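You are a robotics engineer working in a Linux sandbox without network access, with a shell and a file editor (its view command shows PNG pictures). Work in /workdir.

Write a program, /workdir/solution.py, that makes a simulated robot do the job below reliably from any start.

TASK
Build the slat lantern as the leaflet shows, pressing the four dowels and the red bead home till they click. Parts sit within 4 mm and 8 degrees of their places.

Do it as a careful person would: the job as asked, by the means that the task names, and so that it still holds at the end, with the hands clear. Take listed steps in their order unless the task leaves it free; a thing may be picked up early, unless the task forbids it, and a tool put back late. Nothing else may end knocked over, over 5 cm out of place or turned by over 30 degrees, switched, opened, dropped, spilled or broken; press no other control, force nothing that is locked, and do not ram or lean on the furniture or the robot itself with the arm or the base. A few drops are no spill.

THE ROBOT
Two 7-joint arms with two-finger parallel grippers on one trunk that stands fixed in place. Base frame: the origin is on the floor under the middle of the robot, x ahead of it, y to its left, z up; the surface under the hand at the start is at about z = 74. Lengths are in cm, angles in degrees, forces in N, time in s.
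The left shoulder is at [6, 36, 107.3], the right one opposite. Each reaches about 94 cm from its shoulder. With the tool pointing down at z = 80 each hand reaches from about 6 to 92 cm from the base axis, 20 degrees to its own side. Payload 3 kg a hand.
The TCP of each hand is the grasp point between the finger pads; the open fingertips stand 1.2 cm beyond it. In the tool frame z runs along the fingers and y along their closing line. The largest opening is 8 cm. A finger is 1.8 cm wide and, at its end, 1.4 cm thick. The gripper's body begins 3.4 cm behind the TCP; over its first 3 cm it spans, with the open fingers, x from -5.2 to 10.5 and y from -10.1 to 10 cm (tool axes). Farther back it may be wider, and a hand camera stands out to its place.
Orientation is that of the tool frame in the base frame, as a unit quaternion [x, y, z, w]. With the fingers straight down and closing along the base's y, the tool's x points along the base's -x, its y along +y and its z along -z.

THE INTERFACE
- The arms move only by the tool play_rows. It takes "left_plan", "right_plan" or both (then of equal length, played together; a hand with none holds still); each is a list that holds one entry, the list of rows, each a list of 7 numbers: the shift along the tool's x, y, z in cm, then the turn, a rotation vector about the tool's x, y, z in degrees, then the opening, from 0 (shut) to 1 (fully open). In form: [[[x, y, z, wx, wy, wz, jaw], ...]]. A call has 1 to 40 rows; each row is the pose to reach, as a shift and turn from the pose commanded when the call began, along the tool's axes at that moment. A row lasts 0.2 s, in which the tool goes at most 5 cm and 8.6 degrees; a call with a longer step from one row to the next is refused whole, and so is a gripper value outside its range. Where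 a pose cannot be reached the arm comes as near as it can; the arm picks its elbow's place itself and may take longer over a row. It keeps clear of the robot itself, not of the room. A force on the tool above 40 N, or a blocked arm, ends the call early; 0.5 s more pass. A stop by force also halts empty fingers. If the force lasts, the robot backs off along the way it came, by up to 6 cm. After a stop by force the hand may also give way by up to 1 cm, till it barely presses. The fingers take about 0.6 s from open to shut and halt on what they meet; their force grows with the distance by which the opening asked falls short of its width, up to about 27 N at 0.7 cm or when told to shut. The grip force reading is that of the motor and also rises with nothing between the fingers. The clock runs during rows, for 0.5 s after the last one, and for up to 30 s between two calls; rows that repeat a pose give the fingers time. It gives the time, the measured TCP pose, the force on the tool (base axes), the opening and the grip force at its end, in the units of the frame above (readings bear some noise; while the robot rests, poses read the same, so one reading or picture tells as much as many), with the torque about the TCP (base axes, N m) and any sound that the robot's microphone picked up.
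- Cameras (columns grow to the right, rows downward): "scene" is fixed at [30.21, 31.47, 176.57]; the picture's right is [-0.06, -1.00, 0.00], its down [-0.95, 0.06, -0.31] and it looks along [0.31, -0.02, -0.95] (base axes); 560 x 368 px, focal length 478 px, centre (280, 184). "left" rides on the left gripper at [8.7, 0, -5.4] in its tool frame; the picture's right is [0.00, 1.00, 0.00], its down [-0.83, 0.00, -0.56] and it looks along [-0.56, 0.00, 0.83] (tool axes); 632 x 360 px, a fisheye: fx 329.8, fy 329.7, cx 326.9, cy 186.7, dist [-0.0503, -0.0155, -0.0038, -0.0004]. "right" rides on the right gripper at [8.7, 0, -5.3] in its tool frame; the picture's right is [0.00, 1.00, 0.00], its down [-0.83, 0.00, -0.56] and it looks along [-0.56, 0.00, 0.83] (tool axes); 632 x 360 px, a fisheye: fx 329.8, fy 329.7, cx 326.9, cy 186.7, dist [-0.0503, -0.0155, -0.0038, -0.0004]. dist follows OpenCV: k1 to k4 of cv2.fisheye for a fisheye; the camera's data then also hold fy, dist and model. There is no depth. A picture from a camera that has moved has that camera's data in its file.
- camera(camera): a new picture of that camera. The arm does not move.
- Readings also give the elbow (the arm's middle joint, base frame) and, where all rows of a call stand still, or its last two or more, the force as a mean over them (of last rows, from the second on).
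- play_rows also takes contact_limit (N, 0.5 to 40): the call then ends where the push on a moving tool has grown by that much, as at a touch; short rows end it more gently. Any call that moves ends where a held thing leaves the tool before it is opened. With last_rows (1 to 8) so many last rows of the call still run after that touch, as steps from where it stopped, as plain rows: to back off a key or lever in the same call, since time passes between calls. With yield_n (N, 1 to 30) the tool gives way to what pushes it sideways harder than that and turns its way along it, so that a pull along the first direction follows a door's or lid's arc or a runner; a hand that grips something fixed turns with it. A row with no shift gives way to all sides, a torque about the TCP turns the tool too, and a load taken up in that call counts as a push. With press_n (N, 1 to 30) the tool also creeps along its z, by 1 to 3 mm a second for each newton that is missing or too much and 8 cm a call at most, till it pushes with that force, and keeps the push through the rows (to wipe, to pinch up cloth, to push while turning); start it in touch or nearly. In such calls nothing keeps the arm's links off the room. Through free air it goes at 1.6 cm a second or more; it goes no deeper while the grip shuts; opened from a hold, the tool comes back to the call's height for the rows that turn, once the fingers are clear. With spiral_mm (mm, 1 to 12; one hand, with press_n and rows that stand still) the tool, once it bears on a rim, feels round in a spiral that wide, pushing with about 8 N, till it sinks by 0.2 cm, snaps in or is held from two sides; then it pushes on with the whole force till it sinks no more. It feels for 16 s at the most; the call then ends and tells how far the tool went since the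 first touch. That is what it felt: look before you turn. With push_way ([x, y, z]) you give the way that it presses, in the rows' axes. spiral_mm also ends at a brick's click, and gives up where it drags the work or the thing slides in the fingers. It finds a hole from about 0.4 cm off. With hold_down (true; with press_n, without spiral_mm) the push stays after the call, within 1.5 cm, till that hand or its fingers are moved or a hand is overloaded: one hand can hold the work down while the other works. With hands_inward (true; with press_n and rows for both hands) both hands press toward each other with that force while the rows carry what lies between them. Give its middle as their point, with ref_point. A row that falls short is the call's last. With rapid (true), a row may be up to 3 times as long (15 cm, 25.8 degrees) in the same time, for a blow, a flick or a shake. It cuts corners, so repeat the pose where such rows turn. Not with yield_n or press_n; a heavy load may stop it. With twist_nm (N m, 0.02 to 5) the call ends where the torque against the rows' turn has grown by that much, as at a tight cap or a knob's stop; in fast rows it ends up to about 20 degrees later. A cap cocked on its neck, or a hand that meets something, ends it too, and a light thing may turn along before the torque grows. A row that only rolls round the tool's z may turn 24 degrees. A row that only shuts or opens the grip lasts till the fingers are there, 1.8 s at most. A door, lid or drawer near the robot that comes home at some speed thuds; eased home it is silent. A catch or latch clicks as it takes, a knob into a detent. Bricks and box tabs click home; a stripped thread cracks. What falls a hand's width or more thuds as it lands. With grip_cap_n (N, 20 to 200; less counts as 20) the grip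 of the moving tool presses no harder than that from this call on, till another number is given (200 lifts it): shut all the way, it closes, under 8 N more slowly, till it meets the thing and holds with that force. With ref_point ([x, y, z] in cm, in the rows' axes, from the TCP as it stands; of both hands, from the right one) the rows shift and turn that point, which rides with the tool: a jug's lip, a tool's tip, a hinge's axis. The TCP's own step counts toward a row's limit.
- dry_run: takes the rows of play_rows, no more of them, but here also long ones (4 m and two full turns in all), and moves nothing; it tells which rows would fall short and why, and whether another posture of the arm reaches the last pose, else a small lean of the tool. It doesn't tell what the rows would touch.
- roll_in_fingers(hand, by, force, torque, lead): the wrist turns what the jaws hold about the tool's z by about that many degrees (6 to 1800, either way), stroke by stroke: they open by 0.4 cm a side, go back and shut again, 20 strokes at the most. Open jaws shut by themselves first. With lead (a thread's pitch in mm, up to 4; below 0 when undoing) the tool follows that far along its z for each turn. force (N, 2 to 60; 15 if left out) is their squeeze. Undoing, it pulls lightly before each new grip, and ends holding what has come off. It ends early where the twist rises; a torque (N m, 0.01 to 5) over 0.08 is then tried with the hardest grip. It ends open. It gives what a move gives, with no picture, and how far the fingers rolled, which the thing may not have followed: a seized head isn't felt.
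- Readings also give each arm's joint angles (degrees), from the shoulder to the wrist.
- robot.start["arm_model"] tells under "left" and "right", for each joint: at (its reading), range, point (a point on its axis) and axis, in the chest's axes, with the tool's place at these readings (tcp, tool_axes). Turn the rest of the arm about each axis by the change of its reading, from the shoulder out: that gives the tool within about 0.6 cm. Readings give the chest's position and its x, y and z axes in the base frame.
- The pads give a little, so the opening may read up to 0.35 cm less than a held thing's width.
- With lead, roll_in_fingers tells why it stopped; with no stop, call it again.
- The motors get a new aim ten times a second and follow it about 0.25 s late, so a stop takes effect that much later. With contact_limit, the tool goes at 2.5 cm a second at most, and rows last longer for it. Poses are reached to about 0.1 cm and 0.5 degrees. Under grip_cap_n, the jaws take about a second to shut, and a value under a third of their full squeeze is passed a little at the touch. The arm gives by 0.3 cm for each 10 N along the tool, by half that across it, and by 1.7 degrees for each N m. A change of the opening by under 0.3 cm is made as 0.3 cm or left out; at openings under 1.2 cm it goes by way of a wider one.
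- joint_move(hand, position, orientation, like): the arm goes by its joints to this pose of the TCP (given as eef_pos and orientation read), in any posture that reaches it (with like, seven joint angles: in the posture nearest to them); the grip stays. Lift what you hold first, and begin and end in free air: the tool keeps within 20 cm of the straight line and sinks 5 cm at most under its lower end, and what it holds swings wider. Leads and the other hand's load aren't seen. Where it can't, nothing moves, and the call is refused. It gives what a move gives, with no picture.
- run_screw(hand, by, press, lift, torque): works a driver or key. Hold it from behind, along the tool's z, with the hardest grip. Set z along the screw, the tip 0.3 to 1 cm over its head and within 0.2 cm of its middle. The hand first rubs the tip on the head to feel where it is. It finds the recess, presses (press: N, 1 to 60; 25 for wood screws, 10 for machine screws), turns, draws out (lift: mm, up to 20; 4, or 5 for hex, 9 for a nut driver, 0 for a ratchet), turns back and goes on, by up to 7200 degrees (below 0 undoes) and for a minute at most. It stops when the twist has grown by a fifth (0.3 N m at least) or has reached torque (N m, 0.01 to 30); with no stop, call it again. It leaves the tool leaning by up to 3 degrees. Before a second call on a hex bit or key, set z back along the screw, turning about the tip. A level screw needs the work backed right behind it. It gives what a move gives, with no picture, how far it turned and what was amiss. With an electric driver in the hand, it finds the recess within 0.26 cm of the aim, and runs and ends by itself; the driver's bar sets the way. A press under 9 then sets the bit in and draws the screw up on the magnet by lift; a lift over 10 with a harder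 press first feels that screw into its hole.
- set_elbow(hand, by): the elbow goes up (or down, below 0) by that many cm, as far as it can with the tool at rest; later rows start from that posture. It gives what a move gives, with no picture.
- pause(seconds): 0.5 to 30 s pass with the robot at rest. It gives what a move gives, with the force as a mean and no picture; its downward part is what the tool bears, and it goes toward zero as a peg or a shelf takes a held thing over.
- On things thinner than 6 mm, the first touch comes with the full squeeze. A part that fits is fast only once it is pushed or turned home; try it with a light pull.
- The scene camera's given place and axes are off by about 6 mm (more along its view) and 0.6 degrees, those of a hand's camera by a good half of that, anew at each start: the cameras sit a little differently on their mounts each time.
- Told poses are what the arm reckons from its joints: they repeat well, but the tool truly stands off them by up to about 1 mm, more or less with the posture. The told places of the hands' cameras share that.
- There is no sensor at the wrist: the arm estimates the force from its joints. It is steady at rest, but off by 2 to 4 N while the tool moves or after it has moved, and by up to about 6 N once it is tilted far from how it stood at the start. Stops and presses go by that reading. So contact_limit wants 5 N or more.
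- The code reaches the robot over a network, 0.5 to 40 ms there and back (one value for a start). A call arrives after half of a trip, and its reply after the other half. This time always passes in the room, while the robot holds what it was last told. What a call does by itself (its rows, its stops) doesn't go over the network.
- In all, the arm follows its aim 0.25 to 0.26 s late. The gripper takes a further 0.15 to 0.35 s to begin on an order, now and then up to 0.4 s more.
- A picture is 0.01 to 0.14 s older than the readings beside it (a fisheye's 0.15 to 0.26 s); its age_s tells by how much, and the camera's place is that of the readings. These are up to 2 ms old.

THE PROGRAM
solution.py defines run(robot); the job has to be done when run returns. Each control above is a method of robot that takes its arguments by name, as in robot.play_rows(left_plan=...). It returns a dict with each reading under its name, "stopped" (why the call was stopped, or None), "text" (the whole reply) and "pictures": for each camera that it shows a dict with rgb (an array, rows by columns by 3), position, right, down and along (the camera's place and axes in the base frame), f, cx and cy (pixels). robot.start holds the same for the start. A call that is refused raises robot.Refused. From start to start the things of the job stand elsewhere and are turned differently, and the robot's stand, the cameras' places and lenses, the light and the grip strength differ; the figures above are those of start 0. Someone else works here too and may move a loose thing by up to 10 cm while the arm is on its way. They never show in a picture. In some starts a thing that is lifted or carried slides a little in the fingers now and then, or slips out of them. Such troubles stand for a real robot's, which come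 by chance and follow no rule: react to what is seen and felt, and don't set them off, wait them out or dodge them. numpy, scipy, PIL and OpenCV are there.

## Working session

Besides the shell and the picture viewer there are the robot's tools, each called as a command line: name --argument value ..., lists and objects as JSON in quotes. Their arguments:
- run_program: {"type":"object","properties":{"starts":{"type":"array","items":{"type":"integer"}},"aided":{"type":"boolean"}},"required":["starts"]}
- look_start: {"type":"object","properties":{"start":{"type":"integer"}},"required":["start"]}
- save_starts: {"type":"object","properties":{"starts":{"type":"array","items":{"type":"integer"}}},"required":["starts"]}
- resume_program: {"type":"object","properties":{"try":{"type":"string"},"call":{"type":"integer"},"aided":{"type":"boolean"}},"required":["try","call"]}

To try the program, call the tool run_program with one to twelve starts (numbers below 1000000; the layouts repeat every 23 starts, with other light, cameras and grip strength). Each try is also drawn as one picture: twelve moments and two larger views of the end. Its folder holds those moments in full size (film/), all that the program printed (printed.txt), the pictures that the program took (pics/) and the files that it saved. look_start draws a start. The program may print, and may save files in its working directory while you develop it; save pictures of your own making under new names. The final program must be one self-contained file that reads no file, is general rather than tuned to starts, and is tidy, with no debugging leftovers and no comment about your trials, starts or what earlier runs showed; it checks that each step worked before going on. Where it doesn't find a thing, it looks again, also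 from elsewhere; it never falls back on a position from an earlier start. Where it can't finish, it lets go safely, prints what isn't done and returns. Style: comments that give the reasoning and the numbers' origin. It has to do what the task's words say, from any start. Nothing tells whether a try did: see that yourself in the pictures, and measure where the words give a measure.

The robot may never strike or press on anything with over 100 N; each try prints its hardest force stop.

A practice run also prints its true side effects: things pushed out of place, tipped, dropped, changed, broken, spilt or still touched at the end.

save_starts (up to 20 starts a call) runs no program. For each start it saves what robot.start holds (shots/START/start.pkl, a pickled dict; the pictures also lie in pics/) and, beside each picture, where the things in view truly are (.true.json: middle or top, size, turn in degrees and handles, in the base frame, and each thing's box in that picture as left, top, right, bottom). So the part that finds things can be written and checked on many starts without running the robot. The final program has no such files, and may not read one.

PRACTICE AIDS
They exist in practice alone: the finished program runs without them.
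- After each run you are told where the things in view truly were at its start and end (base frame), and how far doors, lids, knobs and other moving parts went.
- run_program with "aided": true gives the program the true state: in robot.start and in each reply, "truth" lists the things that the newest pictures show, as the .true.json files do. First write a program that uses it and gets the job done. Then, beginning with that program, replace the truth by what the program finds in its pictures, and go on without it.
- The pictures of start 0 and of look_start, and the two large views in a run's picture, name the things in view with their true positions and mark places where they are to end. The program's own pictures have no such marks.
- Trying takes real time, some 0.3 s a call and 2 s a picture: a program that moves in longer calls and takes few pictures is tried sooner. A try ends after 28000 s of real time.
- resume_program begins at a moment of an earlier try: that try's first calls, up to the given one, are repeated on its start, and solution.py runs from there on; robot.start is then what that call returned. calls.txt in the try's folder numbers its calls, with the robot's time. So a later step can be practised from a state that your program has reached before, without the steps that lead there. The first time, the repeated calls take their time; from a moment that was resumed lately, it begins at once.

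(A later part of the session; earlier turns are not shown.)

run_program --starts '[2,5,8,10,12,14]'

```text
start 2: the program crashed; ended at 391 s after 166 calls; force stops 1, the hardest at 40 N; side effects: ln dowel1 is still touched; picture: runs/018_start2/film.png
truly, at the start (base frame, cm): lantern base middle [74.4, 18.0, 75.5], turned -87.0 degrees; battery tea light middle [78.3, 6.6, 75.7], turned 106.0 degrees; cut bottle shade middle [65.7, 2.0, 77.3], turned -141.0 degrees; red slat middle [53.6, 44.1, 74.7], turned -88.0 degrees; red slat middle [69.6, 43.1, 74.7], turned -9.0 degrees; orange slat middle [62.1, 28.9, 74.7], turned 3.0 degrees; orange slat middle [76.0, 32.5, 74.7], turned 0.0 degrees; yellow slat middle [63.8, 48.1, 74.7], turned -5.0 degrees; yellow slat middle [71.7, 36.8, 74.7], turned 9.0 degrees; green slat middle [60.7, 13.9, 74.7], turned 77.0 degrees; green slat middle [83.9, 42.7, 74.7], turned 173.0 degrees; blue slat middle [61.5, 32.5, 74.7], turned 0.0 degrees; blue slat middle [75.9, 28.9, 74.7], turned -3.0 degrees; lantern roof middle [63.6, -12.9, 75.8], turned 4.0 degrees; dowel middle [79.5, -0.5, 79.5], turned -180.0 degrees; dowel middle [79.5, -4.5, 79.5], turned -180.0 degrees
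truly, at the end (base frame, cm): lantern base middle [51.3, 28.3, 93.8], turned -39.0 degrees; cut bottle shade middle [52.3, 27.9, 97.8], turned -76.0 degrees; red slat middle [53.6, 44.1, 74.7], turned -88.0 degrees; red slat middle [69.6, 43.1, 74.7], turned -9.0 degrees; orange slat middle [62.1, 28.9, 74.7], turned 3.0 degrees; orange slat middle [59.6, 23.2, 74.7], turned 0.0 degrees; yellow slat middle [63.8, 48.1, 74.7], turned -5.0 degrees; yellow slat middle [71.7, 36.8, 74.7], turned 9.0 degrees; green slat middle [60.7, 13.9, 74.7], turned 77.0 degrees; green slat middle [83.9, 42.7, 74.7], turned 173.0 degrees; blue slat middle [61.5, 32.5, 74.7], turned 0.0 degrees; blue slat middle [55.0, 12.7, 74.7], turned -90.0 degrees; lantern roof middle [63.6, -12.9, 75.8], turned 4.0 degrees; dowel middle [58.2, 28.6, 97.0], turned -117.0 degrees; dowel middle [51.6, 34.2, 99.2], turned -130.0 degrees; dowel middle [79.5, -8.5, 79.5], turned -180.0 degrees
the tea light isn't where it was
the base isn't where it was
Traceback (most recent call last):
  File "solution.py", line 1940, in run
    builder.build()
    ~~~~~~~~~~~~~^^
  File "solution.py", line 1920, in build
    self.recover()
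    ~~~~~~~~~~~~^^
  File "solution.py", line 1911, in recover
    spot = self.free_spot(arm, arm.load, self.spots(arm.carried()))
  File "solution.py", line 1466, in free_spot
    for spot in spots:
                ^^^^^
  File "solution.py", line 1449, in spots
    space = self.space(without=[thing], also=[self.lantern()])
                                              ~~~~~~~~~~~~^^
  File "solution.py", line 1415, in lantern
    return Thing("lantern", self.base.pose, [block(SLAT_LONG, SLAT_LONG, DOWEL_TOP)])
                            ^^^^^^^^^
  File "solution.py", line 1411, in base
    return self.named("base")[0]
           ~~~~~~~~~~~~~~~~~~^^^
IndexError: list index out of range

start 5: the program ran to its end; ended at 762 s after 319 calls; force stops 1, the hardest at 40 N; side effects: none; picture: runs/018_start5/film.png
truly, at the start (base frame, cm): lantern base middle [71.9, 15.3, 75.5], turned -93.0 degrees; battery tea light middle [72.5, -8.5, 75.7], turned 139.0 degrees; cut bottle shade middle [70.9, 0.8, 77.3], turned -78.0 degrees; red slat middle [61.5, 42.5, 74.7], turned 0.0 degrees; red slat middle [78.9, 48.3, 74.7], turned 0.0 degrees; orange slat middle [60.2, 5.1, 74.7], turned 84.0 degrees; orange slat middle [75.4, 34.0, 74.7], turned 1.0 degrees; yellow slat middle [61.7, 46.4, 74.7], turned 178.0 degrees; yellow slat middle [76.0, 37.5, 74.7], turned 0.0 degrees; green slat middle [61.2, 36.8, 74.7], turned 0.0 degrees; green slat middle [74.8, 42.7, 74.7], turned -1.0 degrees; blue slat middle [60.9, 32.6, 74.7], turned 1.0 degrees; blue slat middle [66.7, 27.3, 74.7], turned 9.0 degrees; lantern roof middle [60.8, -14.2, 75.8], turned -163.0 degrees; dowel middle [79.5, -0.5, 79.5], turned -180.0 degrees; dowel middle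 [79.5, -4.5, 79.5], turned -180.0 degrees
truly, at the end (base frame, cm): lantern base middle [71.8, 15.3, 75.5], turned -93.0 degrees; cut bottle shade middle [71.9, 15.4, 79.7], turned -67.0 degrees; red slat middle [76.2, 15.2, 77.2], turned -92.0 degrees; red slat middle [78.9, 45.1, 74.7], turned 0.0 degrees; orange slat middle [60.2, 5.1, 74.7], turned 84.0 degrees; orange slat middle [75.4, 34.0, 74.7], turned 1.0 degrees; yellow slat middle [61.7, 46.4, 74.7], turned 178.0 degrees; yellow slat middle [76.0, 37.5, 74.7], turned 0.0 degrees; green slat middle [61.2, 36.8, 74.7], turned 0.0 degrees; green slat middle [67.0, -3.9, 74.7], turned 0.0 degrees; blue slat middle [60.9, 32.6, 74.7], turned 1.0 degrees; blue slat middle [66.7, 27.3, 74.7], turned 9.0 degrees; lantern roof middle [60.8, -14.2, 75.8], turned -163.0 degrees; dowel middle [75.9, 10.8, 80.1], turned 177.0 degrees; dowel middle [76.4, 19.4, 80.1], turned -174.0 degrees; dowel middle [67.4, 11.3, 80.1], turned -161.0 degrees
the red slat isn't where it was
the red slat isn't where it was
the red slat isn't where it was
the red slat isn't where it was
open: ['red slat', 'orange slat', 'yellow slat', 'green slat', 'blue slat', 'roof', 'bead']

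start 8: the program ran to its end; ended at 303 s after 132 calls; force stops 0; side effects: ln shade broken; picture: runs/018_start8/film.png
truly, at the start (base frame, cm): lantern base middle [73.2, 14.2, 75.5], turned -95.0 degrees; battery tea light middle [69.7, -5.2, 75.7], turned -117.0 degrees; cut bottle shade middle [60.0, 13.3, 77.3], turned 110.0 degrees; red slat middle [61.9, 43.0, 74.7], turned -7.0 degrees; red slat middle [81.3, 47.0, 74.7], turned 2.0 degrees; orange slat middle [63.1, 25.4, 74.7], turned 18.0 degrees; orange slat middle [75.0, 31.5, 74.7], turned -6.0 degrees; yellow slat middle [65.7, 48.5, 74.7], turned 5.0 degrees; yellow slat middle [74.9, 37.0, 74.7], turned 3.0 degrees; green slat middle [60.6, 38.1, 74.7], turned -2.0 degrees; green slat middle [75.2, 41.9, 74.7], turned -3.0 degrees; blue slat middle [60.7, 31.0, 74.7], turned 4.0 degrees; blue slat middle [75.9, 27.0, 74.7], turned 4.0 degrees; lantern roof middle [59.5, -11.6, 75.8], turned -93.0 degrees; dowel middle [79.5, -0.5, 79.5], turned -180.0 degrees; dowel middle [79.5, -4.5, 79.5], turned -180.0 degrees
truly, at the end (base frame, cm): lantern base middle [73.2, 14.2, 75.5], turned -95.0 degrees; battery tea light middle [73.1, 14.2, 78.1], turned -105.0 degrees; cut bottle shade middle [-288.8, -922.5, -5998.3], turned 100.0 degrees; red slat middle [61.9, 43.0, 74.7], turned -7.0 degrees; red slat middle [81.3, 47.0, 74.7], turned 2.0 degrees; orange slat middle [63.1, 25.4, 74.7], turned 18.0 degrees; orange slat middle [75.0, 31.5, 74.7], turned -6.0 degrees; yellow slat middle [65.7, 48.5, 74.7], turned 5.0 degrees; yellow slat middle [74.9, 37.0, 74.7], turned 3.0 degrees; green slat middle [60.6, 38.1, 74.7], turned -2.0 degrees; green slat middle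 [75.2, 41.9, 74.7], turned -3.0 degrees; blue slat middle [60.7, 31.0, 74.7], turned 4.0 degrees; blue slat middle [62.6, -2.1, 74.7], turned 0.0 degrees; lantern roof middle [59.5, -11.6, 75.8], turned -93.0 degrees; dowel middle [79.5, -0.5, 79.5], turned -180.0 degrees; dowel middle [79.5, -4.5, 79.5], turned -180.0 degrees
the left hand was stopped on its way (stopped in row 5 (left hand): the held thing left the tool; the commanded pose is now the measured one)
no shade is to be found
no shade is to be found
no shade is to be found
open: ['shade', 'dowel', 'red slat', 'orange slat', 'yellow slat', 'green slat', 'blue slat', 'roof', 'bead']

start 10: the program ran to its end; ended at 739 s after 333 calls; force stops 0; side effects: none; picture: runs/018_start10/film.png
truly, at the start (base frame, cm): lantern base middle [73.6, 13.9, 75.5], turned -82.0 degrees; battery tea light middle [72.6, -9.3, 75.7], turned -150.0 degrees; cut bottle shade middle [66.7, 0.7, 77.3], turned 167.0 degrees; red slat middle [61.4, 43.5, 74.7], turned 3.0 degrees; red slat middle [76.6, 45.5, 74.7], turned 93.0 degrees; orange slat middle [58.9, 16.8, 74.7], turned 101.0 degrees; orange slat middle [75.7, 32.1, 74.7], turned -11.0 degrees; yellow slat middle [63.6, 49.0, 74.7], turned 3.0 degrees; yellow slat middle [76.0, 37.5, 74.7], turned 0.0 degrees; green slat middle [59.8, 36.9, 74.7], turned -8.0 degrees; green slat middle [85.0, 44.5, 74.7], turned -86.0 degrees; blue slat middle [62.1, 31.8, 74.7], turned -5.0 degrees; blue slat middle [70.3, 25.1, 74.7], turned -16.0 degrees; lantern roof middle [60.3, -11.1, 75.8], turned -168.0 degrees; dowel middle [79.5, -0.5, 79.5], turned 180.0 degrees; dowel middle [79.5, -4.5, 79.5], turned 180.0 degrees
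truly, at the end (base frame, cm): lantern base middle [73.6, 13.9, 75.5], turned -82.0 degrees; cut bottle shade middle [73.7, 13.9, 79.7], turned 176.0 degrees; red slat middle [77.9, 14.4, 77.2], turned -82.0 degrees; red slat middle [69.4, 13.3, 77.2], turned -82.0 degrees; orange slat middle [74.1, 9.6, 78.7], turned -171.0 degrees; orange slat middle [59.3, 9.8, 74.9], turned -2.0 degrees; yellow slat middle [63.6, 49.0, 74.7], turned 3.0 degrees; yellow slat middle [76.0, 37.5, 74.7], turned 0.0 degrees; green slat middle [59.8, 36.9, 74.7], turned -8.0 degrees; green slat middle [85.0, 44.5, 74.7], turned -86.0 degrees; blue slat middle [62.1, 31.8, 74.7], turned -5.0 degrees; blue slat middle [70.3, 25.1, 74.7], turned -16.0 degrees; lantern roof middle [60.3, -11.1, 75.8], turned -168.0 degrees; dowel middle [78.5, 10.3, 80.0], turned 176.0 degrees; dowel middle [77.4, 18.7, 80.1], turned -159.0 degrees; dowel middle [69.9, 9.0, 80.0], turned -167.0 degrees
the orange slat has slipped out of the fingers
the orange slat doesn't go in
the orange slat hasn't stayed where it was put
the orange slat isn't where it was
open: ['orange slat', 'yellow slat', 'green slat', 'blue slat', 'roof', 'bead']

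start 12: the program ran to its end; ended at 906 s after 398 calls; force stops 1, the hardest at 41 N; side effects: none; picture: runs/018_start12/film.png
truly, at the start (base frame, cm): lantern base middle [73.9, 16.5, 75.5], turned -86.0 degrees; battery tea light middle [74.8, 4.9, 75.7], turned 31.0 degrees; cut bottle shade middle [57.8, 4.6, 77.3], turned 133.0 degrees; red slat middle [63.2, 41.8, 74.7], turned 1.0 degrees; red slat middle [80.1, 49.0, 74.7], turned 160.0 degrees; orange slat middle [58.0, 15.0, 74.7], turned -136.0 degrees; orange slat middle [75.2, 32.8, 74.7], turned -8.0 degrees; yellow slat middle [66.9, 47.7, 74.7], turned 14.0 degrees; yellow slat middle [76.0, 37.5, 74.7], turned 0.0 degrees; green slat middle [61.5, 37.2, 74.7], turned 5.0 degrees; green slat middle [78.2, 42.7, 74.7], turned -2.0 degrees; blue slat middle [60.5, 29.2, 74.7], turned 23.0 degrees; blue slat middle [74.7, 26.7, 74.7], turned -9.0 degrees; lantern roof middle [67.4, -11.9, 75.8], turned -88.0 degrees; dowel middle [79.5, -0.5, 79.5], turned -180.0 degrees; dowel middle [79.5, -4.5, 79.5], turned -180.0 degrees
truly, at the end (base frame, cm): lantern base middle [73.9, 16.7, 75.5], turned -86.0 degrees; battery tea light middle [74.0, 16.6, 78.1], turned 44.0 degrees; cut bottle shade middle [74.0, 16.6, 79.7], turned 153.0 degrees; red slat middle [78.2, 17.0, 77.1], turned -86.0 degrees; red slat middle [69.6, 16.4, 77.2], turned 93.0 degrees; orange slat middle [73.6, 20.9, 78.7], turned -176.0 degrees; orange slat middle [74.2, 12.3, 78.7], turned 3.0 degrees; yellow slat middle [66.0, 47.4, 74.7], turned 13.0 degrees; yellow slat middle [78.2, 17.0, 80.1], turned -86.0 degrees; green slat middle [61.5, 37.2, 74.7], turned 5.0 degrees; green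 slat middle [57.8, -11.4, 74.7], turned -90.0 degrees; blue slat middle [60.5, 29.2, 74.7], turned 23.0 degrees; blue slat middle [62.4, -2.2, 74.7], turned 180.0 degrees; lantern roof middle [67.4, -11.9, 75.8], turned -88.0 degrees; dowel middle [78.5, 12.6, 80.1], turned -166.0 degrees; dowel middle [77.9, 21.2, 80.1], turned -164.0 degrees
the red slat isn't where it was
the yellow slat isn't where it was
the yellow slat isn't where it was
the yellow slat isn't where it was
open: ['yellow slat', 'green slat', 'blue slat', 'roof', 'bead']

start 14: the program ran to its end; ended at 738 s after 345 calls; force stops 0; side effects: ln slat1 is still touched; picture: runs/018_start14/film.png
truly, at the start (base frame, cm): lantern base middle [73.1, 14.3, 75.5], turned -89.0 degrees; battery tea light middle [60.8, 18.0, 75.7], turned -23.0 degrees; cut bottle shade middle [72.6, 1.1, 77.3], turned -127.0 degrees; red slat middle [60.5, 43.0, 74.7], turned 3.0 degrees; red slat middle [73.9, 44.8, 74.7], turned -130.0 degrees; orange slat middle [59.6, 28.5, 74.7], turned 4.0 degrees; orange slat middle [75.1, 32.6, 74.7], turned 12.0 degrees; yellow slat middle [62.5, 47.7, 74.7], turned -10.0 degrees; yellow slat middle [76.0, 37.5, 74.7], turned 0.0 degrees; green slat middle [59.9, 36.4, 74.7], turned 4.0 degrees; green slat middle [83.6, 45.7, 74.7], turned -78.0 degrees; blue slat middle [61.5, 32.5, 74.7], turned 0.0 degrees; blue slat middle [75.7, 25.2, 74.7], turned -3.0 degrees; lantern roof middle [63.7, -13.5, 75.8], turned 89.0 degrees; dowel middle [79.5, -0.5, 79.5], turned -180.0 degrees; dowel middle [79.5, -4.5, 79.5], turned -180.0 degrees
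truly, at the end (base frame, cm): lantern base middle [73.0, 14.4, 75.5], turned -89.0 degrees; cut bottle shade middle [73.0, 14.4, 79.7], turned -113.0 degrees; red slat middle [77.3, 14.4, 77.2], turned -89.0 degrees; red slat middle [52.0, 34.0, 102.2], turned -180.0 degrees; orange slat middle [59.6, 28.5, 74.7], turned 4.0 degrees; orange slat middle [75.1, 32.6, 74.7], turned 12.0 degrees; yellow slat middle [62.5, 47.7, 74.7], turned -10.0 degrees; yellow slat middle [76.0, 37.5, 74.7], turned 0.0 degrees; green slat middle [59.9, 36.4, 74.7], turned 4.0 degrees; green slat middle [83.6, 45.7, 74.7], turned -78.0 degrees; blue slat middle [61.5, 32.5, 74.7], turned 0.0 degrees; blue slat middle [61.0, -0.8, 74.7], turned 0.0 degrees; lantern roof middle [63.7, -13.5, 75.8], turned 89.0 degrees; dowel middle [77.4, 10.1, 80.1], turned -176.0 degrees; dowel middle [77.2, 18.7, 80.0], turned -173.0 degrees; dowel middle [69.0, 10.0, 80.1], turned -170.0 degrees
the red slat doesn't go in
the red slat doesn't go in
no red slat is to be found
no red slat is to be found
open: ['red slat', 'orange slat', 'yellow slat', 'green slat', 'blue slat', 'roof', 'bead']
```

```bash
cd /workdir; ls; ls dev dev/parts runs; wc -l dev/parts/*.py
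```

```text
__pycache__
dev
pics
runs
shots
solution.py
start0
v
dev:
base.py
build.sh
cal
cam.py
data.py
exp
lib.py
mont.py
parts
plan_all.sh
plan_test.py
sub.py
tr.sh
trace.py

dev/parts:
10_head.py
20_shapes.py
30_vision.py
40_arms.py
50_finding.py
60_bench.py
70_grips.py
75_plan.py
80_hands.py
85_seating.py
90_job.py

runs:
003_start5
004_start1
005_start1
006_start1
007_start23
007_start25
007_start26
007_start27
007_start29
007_start30
007_start32
007_start33
007_start36
007_start37
007_start38
007_start42
008_start9
009_start9
010_start9
011_start9
012_start9
013_start9
014_start9
015_start9
016_start10
016_start9
017_start10
017_start9
018_start10
018_start12
018_start14
018_start2
018_start5
018_start8
  146 dev/parts/10_head.py
  245 dev/parts/20_shapes.py
  244 dev/parts/30_vision.py
  200 dev/parts/40_arms.py
  183 dev/parts/50_finding.py
  243 dev/parts/60_bench.py
  122 dev/parts/70_grips.py
  178 dev/parts/75_plan.py
  125 dev/parts/80_hands.py
  151 dev/parts/85_seating.py
   86 dev/parts/90_job.py
 1923 total
```

```bash
cd /workdir; cat dev/parts/10_head.py dev/parts/20_shapes.py
```

```text
"""Builds the slat lantern of the leaflet.

The order is the leaflet's: tea light, shade, four dowels, five crosswise pairs of slats (red,
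orange, yellow, green, blue), roof, bead. The left hand builds; the right hand fetches what lies
beyond the left one's reach and lends its camera for a second view.

Every part has a model of its shape. The models are fitted to the edges in the hands' pictures,
which gives the places of the parts on the table, in the fingers and on the lantern, and also the
small errors of the cameras' mounts. The same models, with those of the arms and the room, tell
which grips and ways are free.

Lengths are in cm, angles in degrees, forces in N; places are in the robot's base frame.
"""
import copy
import itertools
import re
from collections import namedtuple
from functools import cached_property, lru_cache

import cv2
import numpy as np
from scipy import ndimage
from scipy.spatial.transform import Rotation

# ---------------------------------------------------------------------------------------------
# Measures. The table's height is given; the parts were measured in calibrated close-ups.
# ---------------------------------------------------------------------------------------------
TABLE = 74.0
BASE_SIDE, BASE_HIGH = 12.8, 2.4
RING_RADIUS, RING_HIGH = 2.5, 0.55
HOLE = 4.3  # the holes of base, slats and roof lie this far from the middle, along each side
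SLAT_LONG, SLAT_WIDE, SLAT_HIGH = 11.2, 1.8, 1.5
DOWEL_RADIUS, DOWEL_LONG = 0.4, 10.2
DOWEL_SUNK = 1.45  # how deep a dowel that is home stands in the base
RACK_LONG, RACK_WIDE, RACK_HIGH = 15.2, 2.9, 2.35
RACK_PITCH, RACK_FLOOR = 4.0, 0.4
LIGHT_RADIUS, LIGHT_HIGH, FLAME_TOP = 1.88, 1.8, 3.5
SHADE_RADIUS, SHADE_HIGH = 2.9, 6.6
ROOF_SIDE, ROOF_HIGH = 11.2, 0.4
KNOB_RADIUS, KNOB_TOP, PIN_RADIUS, PIN_TOP = 1.2, 2.6, 0.25, 3.6
BEAD_RADIUS, BEAD_HIGH = 1.05, 2.0
LAYERS = ("red", "orange", "yellow", "green", "blue")

UP = np.array([0.0, 0.0, 1.0])
DOWN = np.diag([-1.0, 1.0, -1.0])  # the tool with its fingers down, its camera toward the robot


class Trouble(Exception):
    """A step that has not worked."""


def turn(axis, degrees):
    """The rotation matrix about "x", "y" or "z"."""
    c, s = np.cos(np.radians(degrees)), np.sin(np.radians(degrees))
    return np.array({"x": [[1, 0, 0], [0, c, -s], [0, s, c]],
                     "y": [[c, 0, s], [0, 1, 0], [-s, 0, c]],
                     "z": [[c, -s, 0], [s, c, 0], [0, 0, 1]]}[axis])


def from_vector(degrees):
    return cv2.Rodrigues(np.radians(np.asarray(degrees, float)))[0]


def to_vector(rot):
    return Rotation.from_matrix(rot).as_rotvec(degrees=True)


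def norm(v):
    return np.sqrt(np.einsum("...i,...i", v, v))


def cross(a, b):
    return a[..., [1, 2, 0]] * b[..., [2, 0, 1]] - a[..., [2, 0, 1]] * b[..., [1, 2, 0]]


def unit(v):
    return v / (norm(v)[..., None] + 1e-12)


def wrap(degrees, period=360.0):
    return (degrees + period / 2) % period - period / 2


def heading(v):
    return np.degrees(np.arctan2(v[1], v[0]))


def angle_between(a, b):
    return np.degrees(np.arccos(np.clip(np.dot(unit(a), unit(b)), -1, 1)))


class Pose:
    """A place and an orientation. a @ b is the pose b, given in the frame of a."""

    def __init__(self, pos=(0, 0, 0), rot=np.eye(3)):
        self.pos, self.rot = np.array(pos, float), np.array(rot, float)

    def __matmul__(self, other):
        return Pose(self.pos + self.rot @ other.pos, self.rot @ other.rot)

    def inverse(self):
        return Pose(-self.rot.T @ self.pos, self.rot.T)

    def outward(self, points):
        return np.asarray(points, float) @ self.rot.T + self.pos

    def inward(self, points):
        return (np.asarray(points, float) - self.pos) @ self.rot

    def shifted(self, by):
        return Pose(self.pos + by, self.rot)

    def lifted(self, by):
        return self.shifted(UP * by)

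    def close_to(self, other):
        return norm(self.pos - other.pos) < 0.4 and norm(to_vector(self.rot.T @ other.rot)) < 2

    @property
    def yaw(self):
        return heading(self.rot[:, 0])

    @property
    def tilt(self):
        return angle_between(self.rot[:, 2], UP)


def standing(x, y, yaw=0.0, z=TABLE):
    return Pose([x, y, z], turn("z", yaw))


def tool(pos, yaw=0.0, pitch=0.0):
    """A pose of the tool. A pitch about its closing line lowers the camera and tilts its view up."""
    return Pose(pos, turn("z", yaw) @ turn("y", -pitch) @ DOWN)


def frame(pos, z, x):
    """The pose with this z axis whose x axis lies toward x."""
    z = unit(z)
    x = unit(x - z * np.dot(x, z))
    return Pose(pos, np.array([x, cross(z, x), z]).T)


def swing(a, b):
    """The shortest turn, as a rotation vector, that takes the direction a to the direction b."""
    return unit(cross(a, b)) * angle_between(a, b)
# ---------------------------------------------------------------------------------------------
# Shapes: every thing is a few convex solids
# ---------------------------------------------------------------------------------------------
def box_corners(low, high):
    return np.array(list(itertools.product(*zip(low, high))), float)


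class Box:
    """A block between two corners. With a colour, its outline is looked for in pictures."""

    def __init__(self, low, high, colour=None):
        self.low, self.high = np.array(low, float), np.array(high, float)
        self.colour = colour
        self.corners = box_corners(low, high)

    def distance(self, points):
        over = np.maximum(self.low - points, points - self.high)
        return norm(np.maximum(over, 0)) + np.minimum(over.max(-1), 0)

    def crossing(self, eye, ways):
        """The stretch, as shares of each way from the eye, that lies within the solid."""
        ways = np.where(np.abs(ways) < 1e-9, 1e-9, ways)
        a, b = (self.low - eye) / ways, (self.high - eye) / ways
        return np.minimum(a, b).max(-1), np.maximum(a, b).min(-1)

    def ticks(self):
        """Marks along each axis, 0.5 cm apart, or wider on a large solid."""
        step = max(0.5, norm(self.high - self.low) / 22)
        return [np.linspace(a, b, int(np.ceil((b - a) / step)) + 1)
                for a, b in zip(self.low, self.high)]

    @cached_property
    def skin(self):
        points = np.stack(np.meshgrid(*self.ticks()), -1).reshape(-1, 3)
        return points[self.distance(points) > -1e-6]


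class Round(Box):
    """A convex body turned about z, from (height, radius) pairs; for distances, a cylinder."""

    def __init__(self, profile, colour=None):
        heights, radii = np.array(profile, float).T
        self.colour, self.radius = colour, radii.max()
        self.low = np.array([-self.radius, -self.radius, heights.min()])
        self.high = np.array([self.radius, self.radius, heights.max()])
        self.corners = np.vstack([circle(r, 48) + UP * z for z, r in profile])

    def distance(self, points):
        over = np.stack([norm(points[..., :2]) - self.radius,
                         np.maximum(self.low[2] - points[..., 2], points[..., 2] - self.high[2])], -1)
        return norm(np.maximum(over, 0)) + np.minimum(over.max(-1), 0)

    def crossing(self, eye, ways):
        enter, leave = Box.crossing(self, eye, ways)
        a, b = (ways[:, :2] ** 2).sum(1) + 1e-12, ways[:, :2] @ eye[:2]
        square = b * b - a * (eye[:2] @ eye[:2] - self.radius ** 2)
        root = np.sqrt(np.maximum(square, 0))
        return np.maximum(enter, (-b - root) / a), np.minimum(leave, (-b + root) / a)

    @cached_property
    def skin(self):
        across, _, heights = self.ticks()
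        return np.vstack([circle(self.radius, 3 * len(across)) + UP * z for z in heights])


def circle(radius, count):
    a = np.arange(count) * 2 * np.pi / count
    return np.stack([radius * np.cos(a), radius * np.sin(a), 0 * a], 1)


def block(long, wide, high, colour=None):
    return Box([-long / 2, -wide / 2, 0], [long / 2, wide / 2, high], colour)


def post(radius, low, high, colour=None):
    return Round([(low, radius), (high, radius)], colour)


# The solids of each kind of thing, about the middle of its foot. Dowel and bead have eased ends.
SOLIDS = {
    "base": [block(BASE_SIDE, BASE_SIDE, BASE_HIGH, "brown"),
             post(RING_RADIUS, BASE_HIGH, BASE_HIGH + RING_HIGH)],
    "tea light": [post(LIGHT_RADIUS, 0, LIGHT_HIGH),
                  post(LIGHT_RADIUS, LIGHT_HIGH - 0.01, LIGHT_HIGH, "white"),
                  post(0.35, LIGHT_HIGH, FLAME_TOP)],
    "shade": [post(SHADE_RADIUS, 0, SHADE_HIGH, "tint")],
    "rack": [block(RACK_LONG, RACK_WIDE, RACK_HIGH, "wood")],
    "dowel": [Round([(0, 0.3), (0.1, DOWEL_RADIUS), (DOWEL_LONG - 0.1, DOWEL_RADIUS),
                     (DOWEL_LONG, 0.3)], "wood")],
    "roof": [block(ROOF_SIDE, ROOF_SIDE, ROOF_HIGH, "wood"),
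             post(KNOB_RADIUS, ROOF_HIGH, KNOB_TOP), post(PIN_RADIUS, KNOB_TOP, PIN_TOP)],
    "bead": [Round([(0, 0.65), (0.2, 0.9), (0.5, 1.02), (1.0, BEAD_RADIUS), (1.4, 1.0),
                    (1.75, 0.82), (BEAD_HIGH, 0.45)], "red")],
    **{colour + " slat": [block(SLAT_LONG, SLAT_WIDE, SLAT_HIGH, colour)] for colour in LAYERS},
}


class Thing:
    """A part or a piece of the room, where it is believed to be."""

    def __init__(self, name, pose, solids=None):
        self.name, self.pose = name, pose
        self.solids = SOLIDS[name] if solids is None else solids
        self.low = np.min([s.low for s in self.solids], 0)
        self.high = np.max([s.high for s in self.solids], 0)
        self.bounds = np.vstack([box_corners(s.low, s.high) for s in self.solids])
        self.centre, self.kind = (self.low + self.high) / 2, name.split()[-1]

    @property
    def is_round(self):
        return isinstance(self.solids[0], Round)

    def at(self, pose):
        twin = copy.copy(self)
        twin.pose = pose
        return twin

    @property
    def middle(self):
        return self.pose.outward(self.centre)

    def corners(self):
        return self.pose.outward(np.vstack([s.corners for s in self.solids]))

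    def skin(self):
        """Points on the surface."""
        return self.pose.outward(np.vstack([s.skin for s in self.solids]))

    def distance(self, points):
        own = self.pose.inward(points)
        return np.min([s.distance(own) for s in self.solids], 0)

    def hides(self, eye, points, depth=0.25):
        """Which points lie at least depth behind the thing's surface, seen from the eye."""
        eye, hidden = self.pose.inward(eye), np.zeros(len(points), bool)
        ways = self.pose.inward(points) - eye
        for solid in self.solids:
            enter, leave = solid.crossing(eye, ways)
            hidden |= (np.minimum(leave, 1) - np.maximum(enter, 0)) * norm(ways) > depth
        return hidden


class Seated(Thing):
    """A part that sits on another thing, at a place in that one's frame, and moves with it."""

    def __init__(self, name, holder, place):
        self.holder, self.home = holder, True  # a push fit is not home till it has clicked
        super().__init__(name, holder.pose @ place)

    @property
    def pose(self):
        return self.holder.pose @ self.place

    @pose.setter
    def pose(self, pose):
        self.place = self.holder.pose.inverse() @ pose


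# The hand in the tool frame, from the given measures and from its outline as the other hand's
# camera sees it: body, the small box on its back, camera, camera's stalk, wrist, wrist's knob.
TIP = 1.2  # the fingertips stand this far beyond the TCP
HAND = Thing("hand", Pose(), [
    Box([-2.1, -10.15, -12.5], [2.1, 10.1, -3.4]), Box([-5.3, -1.8, -8.2], [-2, 1.8, -4.4]),
    Box([7.2, -1.7, -8.4], [11.1, 1.7, -4.9]), Box([2, -0.7, -10], [7.5, 0.7, -7]),
    post(4.5, -29, -9.5), Box([-3, 0, -15.5], [3, 9.2, -11])])


@lru_cache(maxsize=256)
def fingers(width, fat=0.0):
    """Both fingers at an opening: the pad's end, the slanting part and the thick root."""
    solids = []
    for half, inner, outer, back, front in ((0.9, 0.0, 1.4, -1.0, TIP), (1.0, 0.5, 2.1, -1.8, -0.9),
                                            (1.1, 0.7, 2.7, -3.5, -1.6)):
        for side in (1, -1):
            ys = sorted((side * (width / 2 + inner - fat), side * (width / 2 + outer + fat)))
            solids.append(Box([-half - fat, ys[0], back], [half + fat, ys[1], front + fat]))
    return Thing("fingers", Pose(), solids)


LEAFLET_WIDE, LEAFLET_HIGH, LEAFLET_LEAN = 42.6, 30.3, 27.0  # an A3 board on a folded stand
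TABLE_DEEP = 50.0
OWN_WIDE = 74.1  # farther than this from the table's left edge lies another kit, which is left alone
WALL_GAP = 3.15  # between the table's left edge and the wall


def leaflet(foot):
    half = LEAFLET_WIDE / 2
    return Thing("leaflet", foot @ Pose(rot=turn("y", LEAFLET_LEAN)),
                 [Box([0, -half, 0], [2, half, LEAFLET_HIGH])])


class Room:
    """All that is not a part, from the table's near left corner and the middle of the leaflet's foot."""

    def __init__(self, corner, foot):
        def piece(name, origin, low, high):
            return Thing(name, origin, [Box(low, high)])

        self.corner, self.foot, self.leaflet = corner, foot, leaflet(foot)
        half = LEAFLET_WIDE / 2
        self.table = piece("table", corner, [-0.5, -200, -10], [100, 0.5, 0])
        self.furniture = [
            self.table, self.leaflet, leaflet(corner @ Pose([31.2, -102.5, 0])),
            piece("stand", foot, [1, -half, 0], [19, half, 2]),
            piece("stand", foot, [6, -half, 0], [19, half, 11]),
            piece("stand", foot, [12, -half, 0], [19, half, 22]),
            piece("wall", corner, [-120, WALL_GAP, -80], [100, 50, 150]),
            piece("wall", corner, [TABLE_DEEP + 1, -200, -80], [100, 50, 150]),
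            piece("door frame", corner, [-2.2, WALL_GAP - 1.8, -80], [3.5, WALL_GAP, 150]),
            piece("door handle", corner, [-22, WALL_GAP - 7, 25.5], [-7, WALL_GAP, 30]),
            piece("other kit", corner, [4, -79, 0], [15.5, -OWN_WIDE, 3.3]),
            piece("other kit", corner, [18.5, -79, 0], [28.7, -OWN_WIDE, 5]),
            piece("other kit", corner, [2.5, -92, 0], [31, -82, 5]),
            piece("other kit", corner, [2.5, -140, 0], [31, -92, 10])]

    def on_table(self, points, inset=0.0):
        """Which points lie over the part of the table that belongs to this job."""
        own, behind = self.corner.inward(points), self.foot.inward(points)
        return ((own[..., 0] > inset) & (own[..., 0] < TABLE_DEEP - inset)
                & (own[..., 1] < -inset) & (own[..., 1] > inset - OWN_WIDE)
                & ((behind[..., 0] < -inset) | (np.abs(behind[..., 1]) > LEAFLET_WIDE / 2 + inset)))


class Space:
    """What a hand has to keep clear of: loose things as points, large ones as solids."""

    def __init__(self, loose, large):
        self.things = [*loose, *large]
        self.skins = [t.skin() for t in loose]
        self.axes = np.array([t.pose.rot for t in self.things])
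        shifts = np.array([t.pose.pos @ t.pose.rot for t in self.things])
        self.low, self.high = shifts + [t.low for t in self.things], shifts + [t.high for t in self.things]

    def touched(self, body, margin):
        """The things that a body comes nearer to than margin."""
        spread = body.pose.outward(body.bounds) @ self.axes
        near = ((spread.min(1) < self.high + margin) & (spread.max(1) > self.low - margin)).all(1)
        found = set()
        for i in np.flatnonzero(near):
            solid, points = (body, self.skins[i]) if i < len(self.skins) else (self.things[i], body.skin())
            own = solid.pose.inward(points)
            points = points[((own > solid.low - margin) & (own < solid.high + margin)).all(1)]
            if len(points) and solid.distance(points).min() < margin:
                found.add(self.things[i])
        return found
```

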